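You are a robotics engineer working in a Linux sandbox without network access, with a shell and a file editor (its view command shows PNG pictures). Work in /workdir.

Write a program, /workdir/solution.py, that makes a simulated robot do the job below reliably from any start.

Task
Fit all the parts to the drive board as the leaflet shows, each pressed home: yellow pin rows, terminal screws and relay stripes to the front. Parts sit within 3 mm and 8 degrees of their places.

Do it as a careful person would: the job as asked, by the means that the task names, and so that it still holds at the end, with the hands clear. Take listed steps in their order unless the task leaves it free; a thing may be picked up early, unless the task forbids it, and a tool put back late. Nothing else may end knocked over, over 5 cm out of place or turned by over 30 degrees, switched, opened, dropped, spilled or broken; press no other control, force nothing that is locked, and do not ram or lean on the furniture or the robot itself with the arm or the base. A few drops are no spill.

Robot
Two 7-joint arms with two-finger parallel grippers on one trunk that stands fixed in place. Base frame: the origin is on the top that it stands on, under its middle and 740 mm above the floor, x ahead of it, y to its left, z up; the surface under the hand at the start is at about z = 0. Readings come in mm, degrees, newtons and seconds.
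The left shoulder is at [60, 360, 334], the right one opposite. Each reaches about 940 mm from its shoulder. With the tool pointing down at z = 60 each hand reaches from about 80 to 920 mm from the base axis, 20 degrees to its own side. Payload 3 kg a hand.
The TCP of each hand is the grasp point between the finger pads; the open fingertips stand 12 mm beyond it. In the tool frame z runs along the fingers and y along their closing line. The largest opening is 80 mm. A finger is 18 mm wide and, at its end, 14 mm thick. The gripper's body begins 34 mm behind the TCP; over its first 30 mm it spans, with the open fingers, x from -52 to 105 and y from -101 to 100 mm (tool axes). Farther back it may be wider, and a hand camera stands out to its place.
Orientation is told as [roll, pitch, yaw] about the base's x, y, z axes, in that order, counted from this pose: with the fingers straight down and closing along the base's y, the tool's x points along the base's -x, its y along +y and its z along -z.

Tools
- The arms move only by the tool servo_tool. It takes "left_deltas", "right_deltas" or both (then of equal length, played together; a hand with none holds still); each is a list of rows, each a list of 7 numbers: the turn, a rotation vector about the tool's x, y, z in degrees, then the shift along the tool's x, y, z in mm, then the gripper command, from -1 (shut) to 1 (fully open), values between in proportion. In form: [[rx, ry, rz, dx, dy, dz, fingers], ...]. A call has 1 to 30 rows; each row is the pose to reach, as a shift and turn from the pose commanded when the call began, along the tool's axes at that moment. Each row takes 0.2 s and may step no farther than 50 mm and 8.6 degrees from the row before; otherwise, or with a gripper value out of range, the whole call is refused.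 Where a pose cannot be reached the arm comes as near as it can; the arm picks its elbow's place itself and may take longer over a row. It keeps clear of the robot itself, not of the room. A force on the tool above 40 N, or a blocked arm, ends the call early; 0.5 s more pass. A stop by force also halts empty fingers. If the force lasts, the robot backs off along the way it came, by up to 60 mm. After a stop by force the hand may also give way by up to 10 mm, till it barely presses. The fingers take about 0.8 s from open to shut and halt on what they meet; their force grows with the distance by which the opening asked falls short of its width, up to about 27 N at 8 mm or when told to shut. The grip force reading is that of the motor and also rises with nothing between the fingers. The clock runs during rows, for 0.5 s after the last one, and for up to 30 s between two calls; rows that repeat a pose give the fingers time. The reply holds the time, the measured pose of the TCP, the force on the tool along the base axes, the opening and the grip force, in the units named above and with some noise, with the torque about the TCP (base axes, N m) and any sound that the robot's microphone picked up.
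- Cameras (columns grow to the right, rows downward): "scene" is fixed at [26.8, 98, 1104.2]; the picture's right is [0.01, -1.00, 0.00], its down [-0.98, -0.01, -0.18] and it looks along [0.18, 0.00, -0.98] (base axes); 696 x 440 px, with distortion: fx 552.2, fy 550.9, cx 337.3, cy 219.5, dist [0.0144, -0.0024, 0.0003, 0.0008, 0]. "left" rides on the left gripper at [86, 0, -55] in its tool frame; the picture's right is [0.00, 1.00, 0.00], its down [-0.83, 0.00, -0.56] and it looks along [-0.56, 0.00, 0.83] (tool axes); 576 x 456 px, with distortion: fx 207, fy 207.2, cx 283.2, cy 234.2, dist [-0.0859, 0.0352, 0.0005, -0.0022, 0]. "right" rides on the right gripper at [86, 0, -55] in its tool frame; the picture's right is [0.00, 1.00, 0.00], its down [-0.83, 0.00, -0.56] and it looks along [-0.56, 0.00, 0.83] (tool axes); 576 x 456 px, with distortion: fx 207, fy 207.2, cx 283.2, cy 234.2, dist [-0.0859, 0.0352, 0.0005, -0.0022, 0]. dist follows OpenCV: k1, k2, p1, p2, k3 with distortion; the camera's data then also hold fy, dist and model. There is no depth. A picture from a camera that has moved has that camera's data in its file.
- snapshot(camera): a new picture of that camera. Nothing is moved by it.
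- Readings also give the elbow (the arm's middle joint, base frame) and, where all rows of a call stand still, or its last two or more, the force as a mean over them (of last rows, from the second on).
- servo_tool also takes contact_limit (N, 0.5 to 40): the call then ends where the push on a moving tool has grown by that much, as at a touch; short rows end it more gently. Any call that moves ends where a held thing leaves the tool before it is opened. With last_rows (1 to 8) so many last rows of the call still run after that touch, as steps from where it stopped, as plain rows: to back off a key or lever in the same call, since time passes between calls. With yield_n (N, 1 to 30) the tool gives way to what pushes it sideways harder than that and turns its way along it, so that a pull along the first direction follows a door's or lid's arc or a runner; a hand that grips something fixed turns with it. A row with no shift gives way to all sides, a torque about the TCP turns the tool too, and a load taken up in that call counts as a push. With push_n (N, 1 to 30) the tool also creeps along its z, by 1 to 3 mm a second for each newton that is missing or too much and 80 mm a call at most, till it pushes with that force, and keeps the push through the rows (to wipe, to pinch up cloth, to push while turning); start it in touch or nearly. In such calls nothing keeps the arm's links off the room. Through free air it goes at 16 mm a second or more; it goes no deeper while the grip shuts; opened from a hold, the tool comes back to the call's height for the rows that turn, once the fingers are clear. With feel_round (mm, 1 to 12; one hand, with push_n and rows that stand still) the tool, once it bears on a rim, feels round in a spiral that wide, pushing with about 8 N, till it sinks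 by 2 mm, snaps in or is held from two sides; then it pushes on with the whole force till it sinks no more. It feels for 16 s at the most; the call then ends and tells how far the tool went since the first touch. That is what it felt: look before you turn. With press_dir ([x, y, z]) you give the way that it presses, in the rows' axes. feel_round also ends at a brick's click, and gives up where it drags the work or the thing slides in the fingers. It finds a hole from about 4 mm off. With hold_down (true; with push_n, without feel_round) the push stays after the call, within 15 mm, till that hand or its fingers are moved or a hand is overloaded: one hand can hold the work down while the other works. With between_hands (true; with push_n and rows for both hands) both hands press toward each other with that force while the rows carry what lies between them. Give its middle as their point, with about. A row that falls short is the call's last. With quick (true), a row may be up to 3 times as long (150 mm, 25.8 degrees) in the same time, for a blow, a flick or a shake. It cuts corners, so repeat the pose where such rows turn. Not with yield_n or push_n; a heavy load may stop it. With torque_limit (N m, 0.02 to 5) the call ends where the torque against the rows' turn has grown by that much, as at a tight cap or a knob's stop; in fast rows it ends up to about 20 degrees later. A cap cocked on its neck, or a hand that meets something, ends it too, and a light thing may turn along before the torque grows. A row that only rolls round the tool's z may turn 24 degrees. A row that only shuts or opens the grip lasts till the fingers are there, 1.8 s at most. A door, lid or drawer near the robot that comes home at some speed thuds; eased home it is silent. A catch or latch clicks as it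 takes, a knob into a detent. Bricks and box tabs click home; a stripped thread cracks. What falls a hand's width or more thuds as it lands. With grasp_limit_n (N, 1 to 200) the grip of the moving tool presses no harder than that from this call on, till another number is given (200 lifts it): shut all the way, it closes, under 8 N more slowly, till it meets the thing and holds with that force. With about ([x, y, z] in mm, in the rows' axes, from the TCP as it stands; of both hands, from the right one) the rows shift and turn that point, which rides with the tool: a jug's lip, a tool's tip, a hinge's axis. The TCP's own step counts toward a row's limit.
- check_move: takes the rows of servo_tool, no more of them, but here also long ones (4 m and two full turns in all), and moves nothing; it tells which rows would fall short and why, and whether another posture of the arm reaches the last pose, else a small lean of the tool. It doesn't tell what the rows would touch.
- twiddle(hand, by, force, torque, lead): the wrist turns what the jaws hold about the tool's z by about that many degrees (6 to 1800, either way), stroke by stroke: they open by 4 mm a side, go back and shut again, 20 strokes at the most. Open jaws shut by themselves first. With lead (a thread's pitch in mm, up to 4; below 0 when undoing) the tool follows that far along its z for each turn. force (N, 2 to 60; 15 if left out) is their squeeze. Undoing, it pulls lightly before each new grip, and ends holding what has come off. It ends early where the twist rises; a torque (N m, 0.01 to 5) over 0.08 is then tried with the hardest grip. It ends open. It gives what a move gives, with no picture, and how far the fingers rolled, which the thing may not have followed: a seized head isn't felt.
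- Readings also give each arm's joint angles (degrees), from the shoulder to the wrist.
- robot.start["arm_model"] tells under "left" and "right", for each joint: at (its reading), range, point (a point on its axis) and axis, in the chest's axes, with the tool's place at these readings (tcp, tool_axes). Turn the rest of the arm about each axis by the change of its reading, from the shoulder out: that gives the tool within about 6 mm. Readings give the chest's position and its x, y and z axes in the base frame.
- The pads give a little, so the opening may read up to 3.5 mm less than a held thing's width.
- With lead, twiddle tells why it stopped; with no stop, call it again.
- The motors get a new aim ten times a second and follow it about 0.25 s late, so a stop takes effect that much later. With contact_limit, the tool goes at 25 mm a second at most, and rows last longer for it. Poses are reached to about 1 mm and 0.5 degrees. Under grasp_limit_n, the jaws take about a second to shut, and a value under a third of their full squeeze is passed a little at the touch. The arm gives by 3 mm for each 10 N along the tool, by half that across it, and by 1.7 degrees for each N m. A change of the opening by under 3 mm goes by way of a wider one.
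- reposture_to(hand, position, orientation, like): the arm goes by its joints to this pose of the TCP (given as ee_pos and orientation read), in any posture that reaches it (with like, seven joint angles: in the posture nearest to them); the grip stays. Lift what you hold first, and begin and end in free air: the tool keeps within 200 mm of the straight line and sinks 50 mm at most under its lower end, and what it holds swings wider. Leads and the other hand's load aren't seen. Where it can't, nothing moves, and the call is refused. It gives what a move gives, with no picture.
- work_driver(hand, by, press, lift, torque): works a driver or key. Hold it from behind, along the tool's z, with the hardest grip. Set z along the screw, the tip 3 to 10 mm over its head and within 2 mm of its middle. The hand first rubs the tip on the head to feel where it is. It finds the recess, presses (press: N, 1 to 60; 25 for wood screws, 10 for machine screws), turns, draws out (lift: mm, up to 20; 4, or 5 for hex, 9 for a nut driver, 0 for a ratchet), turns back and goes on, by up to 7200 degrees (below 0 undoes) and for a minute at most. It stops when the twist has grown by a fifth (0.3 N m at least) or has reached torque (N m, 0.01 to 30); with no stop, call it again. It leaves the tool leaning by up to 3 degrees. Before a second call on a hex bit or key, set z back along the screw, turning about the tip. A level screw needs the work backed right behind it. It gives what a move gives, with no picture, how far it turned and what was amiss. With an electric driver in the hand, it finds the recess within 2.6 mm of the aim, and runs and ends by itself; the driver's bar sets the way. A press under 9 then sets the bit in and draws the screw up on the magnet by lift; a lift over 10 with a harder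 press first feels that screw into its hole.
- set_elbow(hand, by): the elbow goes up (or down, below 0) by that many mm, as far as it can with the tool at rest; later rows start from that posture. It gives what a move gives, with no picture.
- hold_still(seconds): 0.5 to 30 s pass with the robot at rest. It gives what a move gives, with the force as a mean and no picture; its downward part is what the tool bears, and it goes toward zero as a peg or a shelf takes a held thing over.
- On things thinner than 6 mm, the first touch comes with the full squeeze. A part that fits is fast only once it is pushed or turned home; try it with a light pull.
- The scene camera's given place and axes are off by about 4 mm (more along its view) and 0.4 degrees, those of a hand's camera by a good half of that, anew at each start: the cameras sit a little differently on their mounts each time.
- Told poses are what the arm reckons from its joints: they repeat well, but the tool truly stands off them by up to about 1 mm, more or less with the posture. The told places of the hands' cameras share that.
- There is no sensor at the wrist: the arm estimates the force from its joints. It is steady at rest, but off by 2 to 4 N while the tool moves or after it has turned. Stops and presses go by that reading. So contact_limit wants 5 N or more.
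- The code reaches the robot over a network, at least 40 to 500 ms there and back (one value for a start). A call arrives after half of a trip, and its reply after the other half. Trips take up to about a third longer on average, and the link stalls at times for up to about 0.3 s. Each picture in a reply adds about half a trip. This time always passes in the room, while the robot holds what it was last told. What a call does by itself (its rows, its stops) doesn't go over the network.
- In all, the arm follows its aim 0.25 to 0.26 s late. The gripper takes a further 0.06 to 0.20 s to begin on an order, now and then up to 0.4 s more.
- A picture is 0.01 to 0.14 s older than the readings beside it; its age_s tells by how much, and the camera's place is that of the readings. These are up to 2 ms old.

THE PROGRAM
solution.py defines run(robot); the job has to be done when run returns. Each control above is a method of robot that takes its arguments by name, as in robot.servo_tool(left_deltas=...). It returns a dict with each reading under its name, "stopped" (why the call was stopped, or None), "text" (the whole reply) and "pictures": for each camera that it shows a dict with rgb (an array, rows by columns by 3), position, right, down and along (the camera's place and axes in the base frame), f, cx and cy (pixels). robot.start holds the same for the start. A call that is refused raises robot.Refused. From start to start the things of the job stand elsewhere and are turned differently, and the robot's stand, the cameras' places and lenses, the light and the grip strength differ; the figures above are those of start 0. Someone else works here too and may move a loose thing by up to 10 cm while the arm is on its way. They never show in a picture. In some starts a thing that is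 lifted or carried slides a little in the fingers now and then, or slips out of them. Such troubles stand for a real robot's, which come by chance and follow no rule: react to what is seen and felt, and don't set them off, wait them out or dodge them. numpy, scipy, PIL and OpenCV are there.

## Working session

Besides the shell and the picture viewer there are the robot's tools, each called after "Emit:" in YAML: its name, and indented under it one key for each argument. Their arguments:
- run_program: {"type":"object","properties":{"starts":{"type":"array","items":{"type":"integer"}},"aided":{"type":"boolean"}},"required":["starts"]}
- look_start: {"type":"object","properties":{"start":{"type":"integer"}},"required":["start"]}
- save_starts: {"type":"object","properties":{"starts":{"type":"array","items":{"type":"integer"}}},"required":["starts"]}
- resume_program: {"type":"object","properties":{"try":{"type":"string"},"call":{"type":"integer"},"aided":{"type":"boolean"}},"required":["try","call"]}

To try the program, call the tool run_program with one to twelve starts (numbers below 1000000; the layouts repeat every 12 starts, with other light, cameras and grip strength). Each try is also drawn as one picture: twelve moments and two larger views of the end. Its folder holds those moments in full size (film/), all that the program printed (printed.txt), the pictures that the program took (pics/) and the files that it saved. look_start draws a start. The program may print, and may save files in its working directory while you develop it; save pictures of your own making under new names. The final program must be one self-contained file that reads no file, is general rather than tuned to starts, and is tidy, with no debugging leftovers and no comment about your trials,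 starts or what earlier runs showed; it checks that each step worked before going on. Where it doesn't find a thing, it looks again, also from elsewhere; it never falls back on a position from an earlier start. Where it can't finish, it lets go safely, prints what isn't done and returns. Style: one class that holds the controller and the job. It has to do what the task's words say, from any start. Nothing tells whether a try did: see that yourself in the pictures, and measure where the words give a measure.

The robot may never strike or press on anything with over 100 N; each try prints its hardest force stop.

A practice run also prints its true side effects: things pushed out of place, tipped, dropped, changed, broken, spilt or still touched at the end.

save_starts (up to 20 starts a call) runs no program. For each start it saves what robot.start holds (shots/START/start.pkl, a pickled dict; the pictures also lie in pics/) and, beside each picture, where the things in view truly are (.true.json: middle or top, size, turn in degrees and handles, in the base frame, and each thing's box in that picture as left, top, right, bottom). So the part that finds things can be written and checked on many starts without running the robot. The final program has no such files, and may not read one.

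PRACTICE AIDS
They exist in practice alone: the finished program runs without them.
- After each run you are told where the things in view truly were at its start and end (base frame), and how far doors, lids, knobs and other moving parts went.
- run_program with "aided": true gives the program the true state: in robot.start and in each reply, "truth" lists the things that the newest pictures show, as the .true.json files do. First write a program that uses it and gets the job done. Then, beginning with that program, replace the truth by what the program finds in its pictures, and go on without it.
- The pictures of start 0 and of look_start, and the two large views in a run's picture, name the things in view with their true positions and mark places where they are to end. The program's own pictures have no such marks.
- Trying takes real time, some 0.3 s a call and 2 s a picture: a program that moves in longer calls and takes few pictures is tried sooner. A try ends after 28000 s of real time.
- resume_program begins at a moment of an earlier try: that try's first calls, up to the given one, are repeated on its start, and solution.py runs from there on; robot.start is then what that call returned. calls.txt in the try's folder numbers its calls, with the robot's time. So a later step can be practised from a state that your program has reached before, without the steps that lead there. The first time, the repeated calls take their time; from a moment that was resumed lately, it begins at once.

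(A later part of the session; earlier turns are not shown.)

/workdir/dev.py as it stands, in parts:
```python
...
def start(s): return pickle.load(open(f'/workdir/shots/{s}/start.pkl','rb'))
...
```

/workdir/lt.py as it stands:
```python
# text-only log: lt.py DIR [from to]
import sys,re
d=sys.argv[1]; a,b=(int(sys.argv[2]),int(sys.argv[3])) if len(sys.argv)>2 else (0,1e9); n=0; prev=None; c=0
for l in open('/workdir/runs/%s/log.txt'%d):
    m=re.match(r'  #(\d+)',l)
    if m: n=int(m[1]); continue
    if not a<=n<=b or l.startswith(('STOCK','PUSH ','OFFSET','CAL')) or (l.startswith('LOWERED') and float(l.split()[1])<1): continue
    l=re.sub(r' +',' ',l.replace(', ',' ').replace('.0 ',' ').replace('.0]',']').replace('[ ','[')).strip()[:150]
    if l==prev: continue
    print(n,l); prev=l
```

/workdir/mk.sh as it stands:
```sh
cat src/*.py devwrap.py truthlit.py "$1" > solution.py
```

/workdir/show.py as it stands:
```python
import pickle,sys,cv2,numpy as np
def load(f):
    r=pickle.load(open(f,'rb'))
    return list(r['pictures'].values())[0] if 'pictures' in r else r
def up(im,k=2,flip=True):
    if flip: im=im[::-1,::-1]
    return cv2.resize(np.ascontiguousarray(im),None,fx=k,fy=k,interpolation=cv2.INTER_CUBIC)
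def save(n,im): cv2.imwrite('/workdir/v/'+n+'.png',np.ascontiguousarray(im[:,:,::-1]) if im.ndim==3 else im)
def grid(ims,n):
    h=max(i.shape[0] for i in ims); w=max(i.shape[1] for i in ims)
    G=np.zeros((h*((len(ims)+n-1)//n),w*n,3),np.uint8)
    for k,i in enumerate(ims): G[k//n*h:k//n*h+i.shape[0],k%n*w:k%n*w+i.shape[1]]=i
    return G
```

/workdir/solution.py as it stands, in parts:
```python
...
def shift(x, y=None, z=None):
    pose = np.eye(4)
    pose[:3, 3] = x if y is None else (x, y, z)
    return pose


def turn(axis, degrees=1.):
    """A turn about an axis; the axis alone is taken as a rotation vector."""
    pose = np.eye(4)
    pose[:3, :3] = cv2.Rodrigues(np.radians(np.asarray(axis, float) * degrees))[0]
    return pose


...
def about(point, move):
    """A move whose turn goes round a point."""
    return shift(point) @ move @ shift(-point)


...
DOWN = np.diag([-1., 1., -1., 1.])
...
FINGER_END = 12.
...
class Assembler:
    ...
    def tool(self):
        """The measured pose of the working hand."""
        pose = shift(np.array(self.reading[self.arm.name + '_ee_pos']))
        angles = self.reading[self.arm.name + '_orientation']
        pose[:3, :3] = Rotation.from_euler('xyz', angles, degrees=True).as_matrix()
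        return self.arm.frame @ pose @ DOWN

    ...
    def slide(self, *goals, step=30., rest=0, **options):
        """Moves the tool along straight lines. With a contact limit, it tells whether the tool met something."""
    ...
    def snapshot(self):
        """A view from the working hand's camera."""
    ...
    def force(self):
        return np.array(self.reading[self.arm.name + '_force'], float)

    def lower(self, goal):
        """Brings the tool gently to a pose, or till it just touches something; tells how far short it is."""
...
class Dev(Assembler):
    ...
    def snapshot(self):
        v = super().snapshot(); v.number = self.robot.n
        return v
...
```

View /workdir/v/a.png

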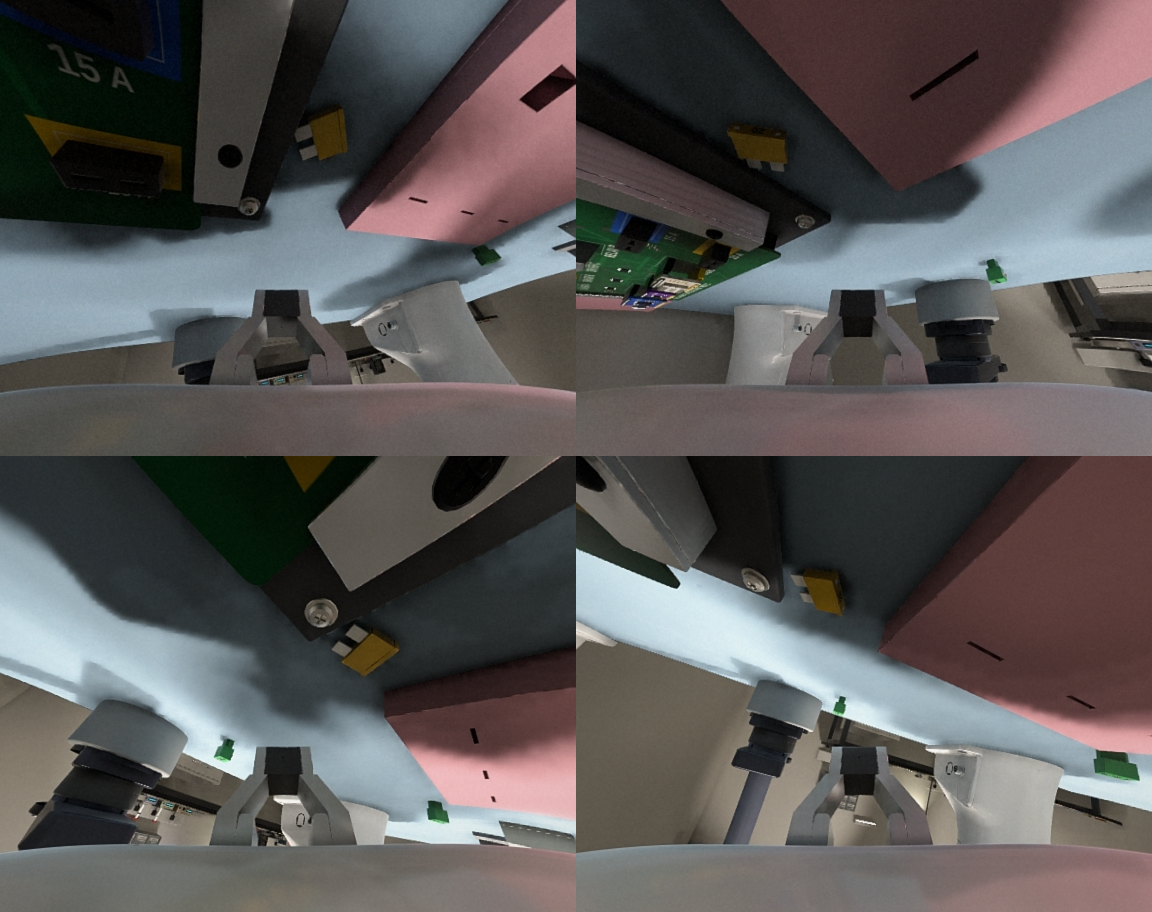

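```bash
cd /workdir; cat mp.py; ls runs/022_start134/pics/*.png | wc -l; grep -n "def views\|def events\|def load" dev.py t12.py t17.py; sed -n 1,30p t17.py; cat t12.py | head -30
```

```text
# map of a run's room at call n: mp.py DIR n
from dev import *
from t17 import state
def draw(j,name='a',extra=()):
    im=np.full((900,1500,3),255,np.uint8); P=lambda p:np.c_[900-p[:,1],780-p[:,0]].astype(np.int32)
    for B,c in ((j.fixed,(120,120,120)),(j.walls,(0,0,0)),(j.clutter,(255,0,0)),(j.supports,(0,150,0)),*[(t.boxes,(0,0,255)) for t in j.things],*extra):
        for p,h in zip(*B):
            C=carry(p,CORNERS*h); cv2.polylines(im,[cv2.convexHull(P(C))],True,c,1)
            if B is j.clutter: cv2.putText(im,'%d'%C[:,2].max(),P(C)[0].tolist(),0,.35,c)
    save(name,cv2.resize(im,None,fx=.7,fy=.7,interpolation=cv2.INTER_AREA))
if __name__=='__main__': draw(state('/workdir/runs/'+sys.argv[1],int(sys.argv[2])))
324
dev.py:18:def loadv(f):
dev.py:24:def views(pat): return [loadv(f) for f in sorted(glob.glob(pat+'.pkl'))]
dev.py:68:def loadall(f):
dev.py:73:def events(d,kind=None):
# reposture refusals vs. my metrics
from dev import *
def state(d,n,E=None):
    T=loadall(d+'/tape.pk'); r=[r for k,name,kw,r in T if k<=n and isinstance(r,dict) and 'time' in r][-1]
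    j=Assembler(Record(start=dict(start(0)))); j.reading=r
    e=[e for e in E or loadall(d+'/events.pk') if e.n<=n][-1]; j.walls,j.clutter,j.supports,j.board,j.things=e.walls,e.clutter,e.supports,e.board,[Record(**{**vars(t),'model':model_of(t.model['model'])}) for t in e.things]
    for j.arm in j.arms: j.arm.aim,j.arm.rest,j.arm.opening=j.tool(),j.joints(),j.width()
    return j
if __name__=='__main__':
  for d in sum((rundirs(int(a)) for a in sys.argv[1:]),[]):
    T=loadall(d+'/tape.pk'); E=loadall(d+'/events.pk'); j=state(d,E[0].n,E); last=T[0][3]; ok=[]
    for n,name,kw,r in T:
        if name=='reposture_to':
            h=kw['hand']; a=j.arms[HANDS.index(h)]; o=j.arms[1-HANDS.index(h)]; o.rest=np.array(last[o.name+'_joint angles']); q0,q1=np.array(last[h+'_joint angles']),np.array(kw['like']); Q=np.linspace(q0,q1,30); tl,c=arm_shape(h,Q)
            g=tool_gap(tl,hand_boxes(0),joined(j.fixed,j.walls,j.clutter,j.supports),200); s=j.slack(a,Q); ow=own_gap(tl,c)
            m=(g[0],g.min(),g[-1],s.min(),s[-1],ow.min(),ow[-1],joint_room(q1).min(),tl[:,2,3].min()-min(tl[[0,-1],2,3]))
            if isinstance(r,str): print(n,h[0],q0.round().astype(int),q1.round().astype(int),np.round(kw['position']),np.round(m).astype(int),r[:12],last[h+'_grip_width'])
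            else: ok.append(m)
        if isinstance(r,dict) and 'time' in r: last=r
    print(len(ok),np.sort(ok,0)[:3].round())
from dev import *
from multiprocessing import Pool
W=pickle.load(open('worlds.pkl','rb'))
W[3].parts.append(('purple gyro module',shift(315,333,11)@turn(Z,55)@turn(X,180)))
def world(L):
    r=Record(start=dict(start(0)))
    for h in HANDS: r.start[h+'_joint angles']=PARKED
    j=Assembler(r); w=W[L]; vars(j).update(vars(w)); j.arm=j.arms[0]
    j.things=[Record(model=model_of(n),socket=None,moves=0) for n,p in w.parts]
    for t,(n,p) in zip(j.things,w.parts): put(t,p)
    return j
def put(t,p): t.pose=p; t.boxes=placed(p,t.model.boxes); t.middle=carry(p,t.model.middle); t.examined=True
def tilt(T): return np.degrees(np.arccos(min(1,-T[2,2])))*np.sign(T[2,0])
def desc(p):
    g=p.start.grasps; i=p.index; G=g.poses[i]
    return '%s %s c%.1f w%.1f [%.0f %.1f s%.0f]>[%.0f %.1f s%.0f]'%(p.arm.name[0],'xyz'[np.abs(G[:3,1]).argmax()],p.cost,g.weakness[i],*[x for s in (p.start,p.goal) for x in (tilt(s.pose@G),s.costs[i],s.strains[p.arm.name,g.way[i]])])+(' skew%d'%p.start.skew if p.start.skew else '')+('' if p.goal.in_socket else ' @%s t%.0f'%(p.goal.pose[:3,3].round().astype(int),yt(p.goal.pose)[1]))
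def job(L):
    j=world(L); out=[]; T=time.time()
    for s in SOCKETS:
        t=next(t for t in j.things if t.model.name==s.name and not t.socket); o='L%d %s %s t%.0f'%(L,s.name[:10],t.middle.round().astype(int),yt(t.pose)[1]); t0=time.time(); c=0
        for k in range(4):
            try: p=j.plan(t,s)
            except Setback as e: o+=' FAIL'; c=99; break
            o+=' | '+desc(p); put(t,p.goal.pose); t.moves+=1; j.arm=p.arm; c+=p.cost
            if p.goal.in_socket: break
        put(t,j.home(s)); t.socket=s
        if c>float(sys.argv[1]): out.append(o+' %.0fs'%(time.time()-t0))
    print('\n'.join(out),'total %.0f'%(time.time()-T),flush=True)
if __name__=='__main__': Pool(2).map(job,eval(sys.argv[2]),1)
```

View /workdir/runs/022_start134/film/11_3184s.png

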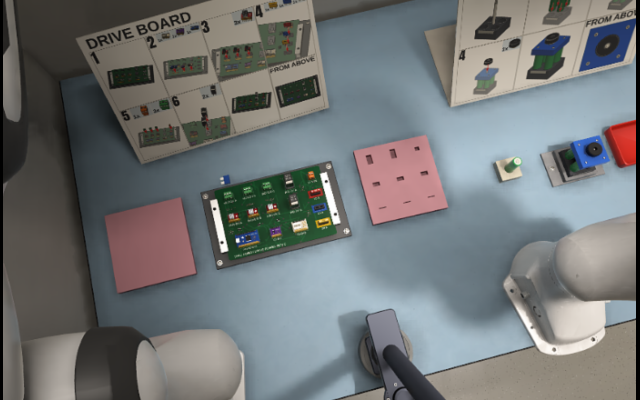

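```bash
cd /workdir; grep -n "BOARD_BOXES\|BOARD_HALF\|SOCKET_BOXES" -A2 src/c_board.py | head -30; grep -n "def finger_boxes" -B22 -A16 src/a_geometry.py; grep -n "CAL" runs/022_start134/log.txt; grep -c REFUSED runs/022_start134/log.txt; grep -n "#578 " runs/022_start134/log.txt
```

```text
7:BOARD_HALF = (112, 75)
8-LABELS = (  # the print on the board: text, x, y, width, height
9-    ('MOTOR A', -84.3, 43.5, 26.5, 4.1), ('MOTOR B', -44.6, 43.5, 26.3, 4.1), ('MOTOR C', -4.3, 43.5, 26.7, 4.1),
--
31:SOCKET_BOXES = boxes_of([(s.x - s.length / 2, s.x + s.length / 2, s.y - s.width / 2, s.y + s.width / 2, 0, s.height)
32-                         for s in SOCKETS])
33:BOARD_BOXES = boxes_of([  # the base plate, the face, the room under it, the clamps, the coloured fields of the fuses
34-    (-142, 142, -85, 85, -BOARD_HEIGHT, -15.5), (-112, 112, -75, 75, -1.6, 0), (-112, 112, -60, 60, -15.5, -1),
35-    (111, 127, -56, 56, -15.5, 3), (-127, -111, -56, 56, -15.5, 3),
282-def followed(hand, joints, tools):
283-    """How N postures change as the tool passes through some poses, and whether each keeps up with it."""
284-    track, keeps_up = [], np.ones(len(joints), bool)
285-    for tool in MIRROR[hand] @ tools @ MIRROR[hand]:
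286-        for _ in range(3):
287-            poses = link_poses(joints)
288-            axes, at = poses[:, :7, :3, 2] * JOINT_SIGN[:, None], poses[:, 7, :3]
289-            miss = np.c_[tool[..., :3, 3] - at[..., 3], 100 * np.cross(at[..., :3], tool[..., :3, :3], axis=-2).sum(-1)]
290-            rates = np.concatenate([np.cross(axes, at[:, None, :, 3] - poses[:, :7, :3, 3]), 200 * axes], -1)
291-            free = rates * np.clip(joint_room(joints) / 6, .01, 1)[..., None]
292-            step = free @ np.linalg.solve(rates.swapaxes(1, 2) @ free + np.eye(6), miss[..., None])
293-            joints = np.clip(joints + np.clip(np.degrees(step[..., 0]), -9, 9), JOINT_LOW, JOINT_HIGH)
294-        keeps_up &= np.abs(miss).max(1) < 1
295-        track.append(joints)
296-    return np.stack(track, 1), keeps_up
297-
298-
299-def joint_room(joints):
300-    return np.minimum(joints - JOINT_LOW, JOINT_HIGH - joints)
301-
302-
303-@functools.cache
304:def finger_boxes(opening):
305-    """The boxes of both fingers in the tool's frame."""
306-    sides = [turn(Z, angle) @ shift(0, opening / 2, 0) for angle in (0, 180)]
307-    return joined(*[boxes_of([(-9, 9, 0, 14, -8, FINGER_END)], side) for side in sides],
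308-                  *[boxes_of([(-9.5, 9.5, -11, 0, -46, -4)], side @ shift(0, 14, FINGER_END) @ turn(X, 19))
309-                    for side in sides])
310-
311-
312-def tool_gap(tools, boxes, fixed, cap=20.):
313-    """For N poses of the tool, the least gap between boxes that ride on it and fixed ones."""
314-    return box_gap(tools[:, None] @ boxes[0], boxes[1], fixed, cap)
315-
316-
317-def hand_boxes(opening):
318-    return joined(HAND_BODY, finger_boxes(opening))
319-
320-
29:CAL left [0. 0. 0.] [-0.  0. -0.] [ 0.1 -0.4 -4.2] [-0.2  0.1 -0.1] [320.1 139.8  21.5] [  0.    0.  -90.1]
49:CAL right [-0.2  0.1  0.5] [ 0.   0.1 -0.1] [ 1.2 -1.1 -5.7] [-0.4 -0.   0.1] [320.1 139.8  21.5] [  0.    0.  -90.1]
1
578:  #578 servo r 18 [472.3, 265.4, 37.4] [7.6, -17.8, -5.6] [73, 55, -18, 87, 2, 26, 67] dq 3.0 F [0.1, -3.0, 3.7] w 0.0 25.2  t 1434.7 1823 322 
```

```bash
cd /workdir; cp solution.py v/solution_022.py; cat > e12.py <<'E'
def run(robot):
    j = Dev(robot); j.arm = j.arms[1]; j.arm.frame = shift(-.2, .1, .5); j.arm.aim = j.tool(); j.arm.opening = 0.
    def where():
        T = j.arm.aim
        j.slide(shift(0, 0, 25) @ T); j.snapshot()
        t = [t for t in j.robot.truth if t['name'] == 'blue blade fuse'][0]
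        print('fuse', t['centre'], t['yaw'], t['tilt']); return np.array(t['centre'], float)
    def drag(p, yaw, d, twist, force):
        T = shift(p[0], p[1], 5 + FINGER_END) @ turn(Z, yaw) @ DOWN
        j.slide(shift(0, 0, 20) @ T, rest=2); idle = j.force()
        print('lower', j.lower(T), j.force() - idle)
        j.slide(shift(0, 0, -force * .3) @ T, step=.5, rest=2); print('pressed', j.force() - idle, j.tool()[:3, 3])
        E = shift(*d, 0) @ about(T[:3, 3], turn(Z, twist)) @ j.arm.aim
        j.slide(E, step=4, rest=2); print('dragged', d, twist, j.force() - idle, j.tool()[:3, 3])
        return where()
    p = drag((420, 225.6), 0, (12, 0), 0, 5)
    p = drag(p, -25, (0, 0), 50, 5)
    p = drag(p, 0, (0, -60), 0, 5)
    p = drag(p, -20, (0, 40), 40, 10)
    p = drag(p, 20, (0, -40), -40, 3)
E
sh mk.sh e12.py
```

```text
(no output)
```

Emit:
resume_program:
  try: "022_start134"
  call: 577
  aided: true

```text
start 134: the program crashed; ended at 1428 s after 0 calls; force stops 0; side effects: none; picture: runs/023_start134/film.png
truly, at the start (base frame, mm): blue processor module middle [398.0, 294.0, 10.0], turned -22.0 degrees; purple gyro module middle [246.0, 453.0, 19.0], turned 159.0 degrees; white radio module middle [193.0, 300.0, 6.0], turned 138.0 degrees; red driver module middle [440.0, 379.0, 8.0], turned 133.0 degrees; green terminal plug middle [478.0, -123.0, 10.0], turned 10.0 degrees; red driver module middle [421.0, 474.0, 11.0], turned -36.0 degrees; green terminal plug middle [221.0, -270.0, 10.0], turned -49.0 degrees; red driver module middle [336.0, 522.0, 11.0], turned 9.0 degrees; green terminal plug middle [83.0, -65.0, 10.0], turned 7.0 degrees; orange terminal plug middle [449.0, 62.0, 10.0], turned -92.0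 degrees; black relay middle [398.0, -25.0, 12.0], turned 1.0 degrees; black relay middle [382.0, -132.0, 23.0], turned 89.0 degrees; red blade fuse middle [461.0, 21.0, 2.0], turned -50.0 degrees; blue blade fuse middle [412.0, 191.0, 6.0], turned 10.0 degrees; yellow blade fuse middle [287.0, -14.0, 2.0], turned 40.0 degrees; leaflet middle [605.0, 187.0, 133.0], turned -86.0 degrees
truly, at the end (base frame, mm): blue processor module middle [278.0, 206.0, 30.0], turned -90.0 degrees; red driver module middle [328.0, 224.0, 35.0], turned -90.0 degrees; green terminal plug middle [478.0, -123.0, 10.0], turned 10.0 degrees; red driver module middle [328.0, 184.0, 35.0], turned -90.0 degrees; red driver module middle [328.0, 144.0, 35.0], turned -90.0 degrees; green terminal plug middle [83.0, -65.0, 10.0], turned 7.0 degrees; orange terminal plug middle [449.0, 62.0, 10.0], turned -92.0 degrees; black relay middle [398.0, -25.0, 12.0], turned 1.0 degrees; black relay middle [382.0, -132.0, 23.0], turned 89.0 degrees; red blade fuse middle [461.0, 21.0, 2.0], turned -50.0 degrees; blue blade fuse middle [421.0, 226.0, 2.0], turned -3.0 degrees; leaflet middle [605.0, 187.0, 133.0], turned -86.0 degrees; module pad middle [320.0, 402.0, 7.0], turned -90.0 degrees; slotted pad middle [326.0, -131.0, 8.0], turned -91.0 degrees
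Traceback (most recent call last):
  File "solution.py", line 2342, in run
    j = Dev(robot); j.arm = j.arms[1]; j.arm.frame = shift(-.2, .1, .5); j.arm.aim = j.tool(); j.arm.opening = 0.
  File "solution.py", line 2322, in __init__
    super().__init__(Spy(robot)); self.robot.job = self; self.events = open('events.pk', 'wb')
    ~~~~~~~~~~~~~~~~^^^^^^^^^^^^
  File "solution.py", line 1346, in __init__
    lens=lens_of(robot.start['pictures'][hand])) for hand in HANDS]
                 ~~~~~~~~~~~~~~~~~~~~~~~^^^^^^
KeyError: 'left'
```

```bash
cd /workdir; python3 - <<'E'
s=open('e12.py').read()
s=s.replace("    j = Dev(robot);","    robot.start['pictures'] = {c: robot.snapshot(camera=c)['pictures'][c] for c in ('left', 'right', 'scene')}\n    j = Dev(robot);").replace("(420, 225.6)","(421, 226)")
open('e12.py','w').write(s)
E
sh mk.sh e12.py
```

```text
(no output)
```

Emit:
resume_program:
  try: "022_start134"
  call: 577
  aided: true

```text
start 134: the program ran to its end; ended at 1500 s after 38 calls; force stops 0; side effects: none; picture: runs/024_start134/film.png
truly, at the start (base frame, mm): blue processor module middle [398.0, 294.0, 10.0], turned -22.0 degrees; purple gyro module middle [246.0, 453.0, 19.0], turned 159.0 degrees; white radio module middle [193.0, 300.0, 6.0], turned 138.0 degrees; red driver module middle [440.0, 379.0, 8.0], turned 133.0 degrees; green terminal plug middle [478.0, -123.0, 10.0], turned 10.0 degrees; red driver module middle [421.0, 474.0, 11.0], turned -36.0 degrees; green terminal plug middle [221.0, -270.0, 10.0], turned -49.0 degrees; red driver module middle [336.0, 522.0, 11.0], turned 9.0 degrees; green terminal plug middle [83.0, -65.0, 10.0], turned 7.0 degrees; orange terminal plug middle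 [449.0, 62.0, 10.0], turned -92.0 degrees; black relay middle [398.0, -25.0, 12.0], turned 1.0 degrees; black relay middle [382.0, -132.0, 23.0], turned 89.0 degrees; red blade fuse middle [461.0, 21.0, 2.0], turned -50.0 degrees; blue blade fuse middle [412.0, 191.0, 6.0], turned 10.0 degrees; yellow blade fuse middle [287.0, -14.0, 2.0], turned 40.0 degrees; leaflet middle [605.0, 187.0, 133.0], turned -86.0 degrees
truly, at the end (base frame, mm): blue processor module middle [278.0, 206.0, 30.0], turned -90.0 degrees; purple gyro module middle [278.0, 148.0, 29.0], turned -91.0 degrees; white radio module middle [278.0, 98.0, 31.0], turned -90.0 degrees; red driver module middle [328.0, 224.0, 35.0], turned -90.0 degrees; green terminal plug middle [478.0, -123.0, 10.0], turned 10.0 degrees; red driver module middle [328.0, 184.0, 35.0], turned -90.0 degrees; green terminal plug middle [221.0, -270.0, 10.0], turned -49.0 degrees; red driver module middle [328.0, 144.0, 35.0], turned -90.0 degrees; green terminal plug middle [83.0, -65.0, 10.0], turned 7.0 degrees; orange terminal plug middle [449.0, 62.0, 10.0], turned -92.0 degrees; black relay middle [398.0, -25.0, 12.0], turned 1.0 degrees; black relay middle [382.0, -132.0, 23.0], turned 89.0 degrees; red blade fuse middle [461.0, 21.0, 2.0], turned -50.0 degrees; blue blade fuse middle [430.0, 170.0, 2.0], turned 49.0 degrees; yellow blade fuse middle [274.0, 50.0, 34.0], turned 90.0 degrees; leaflet middle [605.0, 187.0, 133.0], turned -86.0 degrees
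lower 1.3 [-2.3  0.8  0.5]
pressed [-2.6  0.1  5.1] [422.  226.6  18. ]
dragged (12, 0) 0 [-4.   1.5  5.4] [432.7 226.6  17.8]
fuse [432.0, 226.0, 2.0] -3.0 87
lower 1.1999999999999993 [-0.9  3.2  0.9]
pressed [-1.5  3.   5.8] [432.6 226.5  17.9]
dragged (0, 0) 50 [-2.4  5.1  5. ] [433.4 226.3  17.8]
fuse [431.0, 226.0, 2.0] 47.0 87
lower 1.4999999999999987 [ 1.8 -2.6  1.1]
pressed [ 0.9 -4.1  5.7] [432.4 226.8  18.1]
dragged (0, -60) 0 [ 1.1 -1.9  4.8] [432.3 167.4  18.2]
fuse [432.0, 167.0, 2.0] 47.0 87
lower 1.1999999999999993 [-1.7  1.5  0.4]
pressed [-0.8  1.3  7.7] [433.2 167.8  18.1]
dragged (0, 40) 40 [-0.7  1.3  5.5] [433.6 207.7  18.1]
fuse [431.0, 207.0, 2.0] 86.0 87
lower 1.0000000000000002 [-0.7  0.2  1.5]
pressed [-0.7 -0.6  4.5] [431.4 207.8  17.9]
dragged (0, -40) -40 [0.7 0.8 4.9] [432.1 167.6  18.3]
fuse [430.0, 170.0, 2.0] 49.0 87
```

```bash
cd /workdir; for d in runs/02[012]_*; do b=$(basename $d); python3 lt.py $b | grep -E "NUDGE|no way to take" | cut -c1-110 | sed "s/^/$b /" | head -12; done; grep -n "def between" -A14 src/a_geometry.py; grep -n "def ground_under" -A8 src/*.py;  grep -n "def about" -A5 src/a_geometry.py; grep -n "def box_gap" -A22 src/a_geometry.py
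```

```text
020_start110 536 NUDGE yellow blade fuse [286.5 -14.1 1.8] left [-38.6 -10.4 0. ] c9.5 o74 t4
020_start110 596 NUDGE blue blade fuse [411.9 191.4 5.6] left [20. 34.6 0. ] c10.5 o43 t4
020_start110 633 NUDGE blue blade fuse [414.9 192.6 2.2] left [10.4 38.6 0. ] c12.5 o39 t-0
020_start110 650 NUDGE blue blade fuse [419.4 226.5 2.5] right [20. 34.6 0. ] c14.4 o36 t-1
020_start110 687 NUDGE blue blade fuse [426.4 254.4 2. ] right [-10.4 38.6 0. ] c9.6 o43 t1
020_start112 594 NUDGE yellow blade fuse [405.8 313.7 1.9] right [-20. -34.6 0. ] c13.1 o73 t-16
020_start112 758 NUDGE red blade fuse [154.2 163.1 2.3] right [-20. -34.6 0. ] c13 o63 t9
020_start112 774 NUDGE red blade fuse [149.9 139.3 2.3] right [-20. -34.6 0. ] c10.7 o62 t-2
020_start112 790 NUDGE red blade fuse [144.2 113.5 2.4] right [-28.3 28.3 0. ] c8 o64 t-13
020_start112 799 NUDGE red blade fuse [144.3 113.6 2.5] right [-28.3 28.3 0. ] c9.1 o73 t-14
020_start112 811 NUDGE red blade fuse [144. 113.3 2.3] right [-28.3 28.3 0. ] c8.4 o79 t-11
020_start112 820 NUDGE red blade fuse [144.2 113.5 2.2] right [-28.3 28.3 0. ] c9.6 o47 t5
020_start114 620 NUDGE yellow blade fuse [410.8 336.3 5.6] left [10.4 -38.6 0. ] c11.2 o22 t26
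020_start114 700 NUDGE blue blade fuse [456.4 147.3 1.9] left [-40. 0. 0.] c11.4 o46 t-7
020_start115 845 NUDGE red blade fuse [42.7 217.8 2.1] right [40. 0. 0.] c15.7 o59 t-26
020_start115 872 NUDGE red blade fuse [65.5 208.6 2.2] right [38.6 -10.4 0. ] c12.8 o75 t-22
020_start115 890 NUDGE red blade fuse [94.5 206.2 2.3] right [28.3 -28.3 0. ] c13.7 o64 t-27
020_start115 912 NUDGE red blade fuse [112.5 185.5 2.2] right [-10.4 -38.6 0. ] c9.7 o51 t-24
020_start115 926 NUDGE red blade fuse [97.8 158.2 2.4] right [34.6 -20. 0. ] c8.1 o40 t12
020_start115 944 NUDGE red blade fuse [119.9 145.3 2.2] right [38.6 10.4 0. ] c9.2 o43 t12
020_start115 956 NUDGE red blade fuse [154.2 147.6 2.5] right [-38.6 -10.4 0. ] c9.9 o37 t-10
020_start115 967 NUDGE red blade fuse [116.8 145.2 2.3] right [-40. 0. 0.] c8.3 o50 t16
020_start115 987 NUDGE red blade fuse [81.9 146.9 2.2] right [40. 0. 0.] c9.7 o49 t19
020_start115 1003 NUDGE red blade fuse [113.9 141.5 2.1] right [-34.6 -20. 0. ] c7.8 o28 t-8
020_start115 1043 NUDGE red blade fuse [247.9 72. 17.4] right [40. 0. 0.] c7.5 o34 t-19
020_start115 1060 NUDGE red blade fuse [282. 70.7 17.3] right [10.4 38.6 0. ] c7 o71 t-9
020_start116 486 SETBACK there is no way to take up the red driver module
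020_start116 498 NUDGE red driver module [381.1 743. 0.2] left [120. 0. 0.] c30.9 o79 t-39
020_start120 129 NUDGE white radio module [193.9 423.1 6.3] left [10.4 -38.6 0. ] c26.4 o49 t-24
020_start120 396 NUDGE red driver module [441.3 452.2 10.8] left [0. 40. 0.] c11.4 o41 t-26
020_start120 462 NUDGE yellow blade fuse [417.2 45.2 2.1] left [-0. -40. 0.] c12.2 o71 t-4
020_start120 493 NUDGE yellow blade fuse [417.2 23.1 2. ] right [10.4 -38.6 0. ] c19.1 o24 t21
021_start121 532 NUDGE red blade fuse [140.8 94.2 1. ] right [34.6 20. 0. ] c9.3 o7 t-4
021_start123 287 NUDGE blue processor module [319.9 485.3 11.6] left [-35. -60.6 0. ] c18.6 o79 t54
021_start124 638 NUDGE yellow blade fuse [405.7 313.5 2.1] right [-20. -34.6 0. ] c16.6 o72 t-11
021_start124 836 NUDGE red blade fuse [159.6 161.2 2.1] right [-10.4 38.6 0. ] c18.3 o16 t-16
021_start124 848 NUDGE red blade fuse [157.7 191.9 2.4] right [-20. -34.6 0. ] c12 o43 t-17
021_start124 866 NUDGE red blade fuse [150. 168. 2.3] right [-20. -34.6 0. ] c9.8 o43 t20
021_start124 885 NUDGE red blade fuse [146.9 143.2 2.1] right [-28.3 -28.3 0. ] c12.7 o67 t10
021_start124 907 NUDGE red blade fuse [141.8 125.9 2.2] right [-38.6 10.4 0. ] c11.1 o44 t16
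021_start124 924 NUDGE red blade fuse [109.5 133.5 2. ] right [-34.6 -20. 0. ] c8.8 o19 t16
021_start124 943 NUDGE red blade fuse [82.1 116.4 2.2] right [38.6 10.4 0. ] c9.1 o10 t-10
021_start124 960 NUDGE red blade fuse [112.3 130. 2.1] right [-38.6 -10.4 0. ] c7.7 o25 t-5
021_start124 978 NUDGE red blade fuse [76.2 124.8 2. ] right [38.6 10.4 0. ] c8.8 o51 t2
021_start124 995 NUDGE red blade fuse [111.3 133.2 2. ] right [-38.6 -10.4 0. ] c8.2 o14 t3
021_start124 1050 NUDGE red blade fuse [247.4 640.6 16.3] left [38.6 10.4 0. ] c8.4 o78 t10
021_start125 233 NUDGE purple gyro module [131.5 468.3 5.6] left [60.6 -35. 0. ] c26.6 o48 t-19
021_start127 190 NUDGE white radio module [184.8 657.8 6. ] left [40. 0. 0.] c9.4 o51 t-12
021_start127 1025 NUDGE green terminal plug [447.7 -75.4 9.7] left [-38.6 -10.4 0. ] c12.3 o74 t-7
021_start129 568 NUDGE red driver module [394.9 634. 6.4] left [28.3 -28.3 0. ] c14.3 o79 t-27
021_start129 602 NUDGE red driver module [394.8 634.1 6.5] left [-28.3 -28.3 0. ] c16.8 o7 t-38
021_start131 194 NUDGE white radio module [144.7 520.7 6. ] left [28.3 -28.3 0. ] c20.2 o79 t-3
021_start131 259 NUDGE purple gyro module [139.2 477.9 5.3] left [60.6 -35. 0. ] c23.8 o20 t-17
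022_start132 125 NUDGE white radio module [194.2 424.3 5.2] left [20. -34.6 0. ] c27.4 o3 t-17
022_start132 392 NUDGE red driver module [441.8 451.7 11.3] left [-20. -34.6 0. ] c8 o79 t5
022_start132 456 NUDGE yellow blade fuse [417.2 44.8 2. ] left [-0. -40. 0.] c11.6 o39 t10
022_start134 501 NUDGE yellow blade fuse [286.7 -14.4 2.2] left [-38.6 -10.4 0. ] c9.3 o59 t-4
022_start134 561 NUDGE blue blade fuse [412.3 191.3 5.1] right [10.4 38.6 0. ] c11 o79 t25
022_start134 578 SETBACK there is no way to take up the blue blade fuse
022_start134 588 SETBACK there is no way to take up the blue blade fuse
022_start134 594 SETBACK there is no way to take up the blue blade fuse
022_start134 616 SETBACK there is no way to take up the blue blade fuse
022_start134 626 SETBACK there is no way to take up the blue blade fuse
022_start134 638 SETBACK there is no way to take up the blue blade fuse
022_start134 660 SETBACK there is no way to take up the blue blade fuse
022_start134 672 SETBACK there is no way to take up the blue blade fuse
022_start134 685 SETBACK there is no way to take up the blue blade fuse
022_start134 1144 SETBACK there is no way to take up the blue blade fuse
022_start136 733 NUDGE red blade fuse [160.6 160.7 2.5] right [-10.4 38.6 0. ] c9.7 o50 t4
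022_start138 624 NUDGE blue blade fuse [456.5 148.3 1.8] right [-40. 0. 0.] c12.9 o5 t-16
022_start139 554 NUDGE red driver module [376.5 337.2 10.9] right [28.3 28.3 0. ] c30.1 o50 t38
022_start139 578 NUDGE red driver module [386.4 350. 6.9] right [-18.1 67.6 0. ] c16.2 o42 t-7
022_start139 866 NUDGE red blade fuse [41.9 218.5 1.6] right [38.6 -10.4 0. ] c15.2 o34 t-28
022_start139 997 NUDGE orange terminal plug [416.1 293.9 9.4] right [-35. -60.6 0. ] c23.3 o79 t-22
022_start139 1051 NUDGE orange terminal plug [411. 272. 9.9] right [-34.6 -20. 0. ] c29.9 o74 t-23
022_start139 1078 NUDGE orange terminal plug [409.8 268.2 10. ] right [-34.6 -20. 0. ] c25.4 o79 t-27
022_start139 1101 NUDGE orange terminal plug [407.6 262.3 9.5] right [-28.3 -28.3 0. ] c22.3 o79 t-26
022_start139 1242 NUDGE green terminal plug [148.4 256.4 9.3] right [-20. -34.6 0. ] c9.9 o70 t-18
022_start139 1288 NUDGE green terminal plug [448.9 -74.8 9.5] left [-40. 0. 0.] c13.8 o58 t-13
022_start140 520 SETBACK there is no way to take up the red driver module
022_start140 530 SETBACK there is no way to take up the red driver module
022_start140 540 NUDGE red driver module [381.5 741.8 -0.3] left [120. 0. 0.] c32.8 o79 t-29
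022_start140 808 NUDGE blue blade fuse [347.6 93.1 17.2] left [34.6 20. 0. ] c7.7 o61 t-3
022_start140 824 NUDGE blue blade fuse [378.8 99.3 16.9] left [-34.6 20. 0. ] c7.3 o71 t-9
022_start141 467 NUDGE red driver module [394.4 634.8 6.2] left [40. 0. 0.] c14.7 o76 t-33
022_start141 669 NUDGE red blade fuse [111.1 175.2 1.9] right [28.3 -28.3 0. ] c9.6 o34 t13
72:def between(poses, length=12., angle=5.):
73-    """Poses in even steps along straight lines from the first of the given ones to the last."""
74-    steps = []
75-    for a, b in zip(poses, poses[1:]):
76-        move = inverse(a) @ b
77-        count = int(max(np.divide(difference(a, b), (length, angle)))) + 1
78-        whole = np.r_[rotation_vector(move), move[:3, 3]]
79-        steps += [a @ nudge(whole * (k + 1) / count) for k in range(count)]
80-    return np.array(steps)
81-
82-
83-def unit(vector):
84-    return vector / np.maximum(np.linalg.norm(vector, axis=-1, keepdims=True), 1e-9)
85-
86-
src/a_geometry.py:144:def ground_under(points, boxes):
src/a_geometry.py-145-    """The height of what lies under some points, which may be a little way into it."""
src/a_geometry.py-146-    return points[..., 2] + 6 - ray_reach(points + 6 * Z, 0 * points - Z, boxes)
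src/a_geometry.py-147-
src/a_geometry.py-148-
src/a_geometry.py-149-def box_gap(poses, halves, fixed, cap):
src/a_geometry.py-150-    """For each of N places of B moving boxes, the least gap to the fixed boxes (cap at most)."""
src/a_geometry.py-151-    gaps, radii = np.full(len(poses), float(cap)), np.linalg.norm(halves, axis=-1)
src/a_geometry.py-152-    fixed_poses, fixed_halves = fixed = within_reach(fixed, poses[..., :3, 3], radii.max() + cap)
43:def about(point, move):
44-    """A move whose turn goes round a point."""
45-    return shift(point) @ move @ shift(-point)
46-
47-
48-def leaning(a, b):
149:def box_gap(poses, halves, fixed, cap):
150-    """For each of N places of B moving boxes, the least gap to the fixed boxes (cap at most)."""
151-    gaps, radii = np.full(len(poses), float(cap)), np.linalg.norm(halves, axis=-1)
152-    fixed_poses, fixed_halves = fixed = within_reach(fixed, poses[..., :3, 3], radii.max() + cap)
153-    near = sphere_gaps(poses[..., :3, 3], radii, fixed) < cap
154-    n, b, m = np.nonzero(near)
155-    if not len(n):
156-        return gaps
157-    to_fixed = fixed_poses[m, :3, :3].transpose(0, 2, 1)
158-    axes = to_fixed @ poses[n, b, :3, :3]
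159-    offset = np.einsum('kij,kj->ki', to_fixed, poses[n, b, :3, 3] - fixed_poses[m, :3, 3])
160-    mine, other = np.broadcast_to(halves, poses.shape[:2] + (3,))[n, b], fixed_halves[m]
161-    size = np.abs(axes)
162-    gap = (np.abs(offset) - other - np.einsum('kij,kj->ki', size, mine)).max(1)
163-    n, axes, offset, mine, other, size, gap = (
164-        a[gap < cap] for a in (n, axes, offset, mine, other, size, gap))
165-    along_mine = np.abs(np.einsum('kij,ki->kj', axes, offset)) - mine - np.einsum('kij,ki->kj', size, other)
166-    gap = np.maximum(gap, along_mine.max(1, initial=-np.inf))
167-    u, v = [1, 2, 0], [2, 0, 1]
168-    for i in range(3):
169-        across = (np.abs(offset[:, [v[i]]] * axes[:, u[i]] - offset[:, [u[i]]] * axes[:, v[i]])
170-                  - other[:, [u[i]]] * size[:, v[i]] - other[:, [v[i]]] * size[:, u[i]]
171-                  - mine[:, u] * size[:, i, v] - mine[:, v] * size[:, i, u])
```

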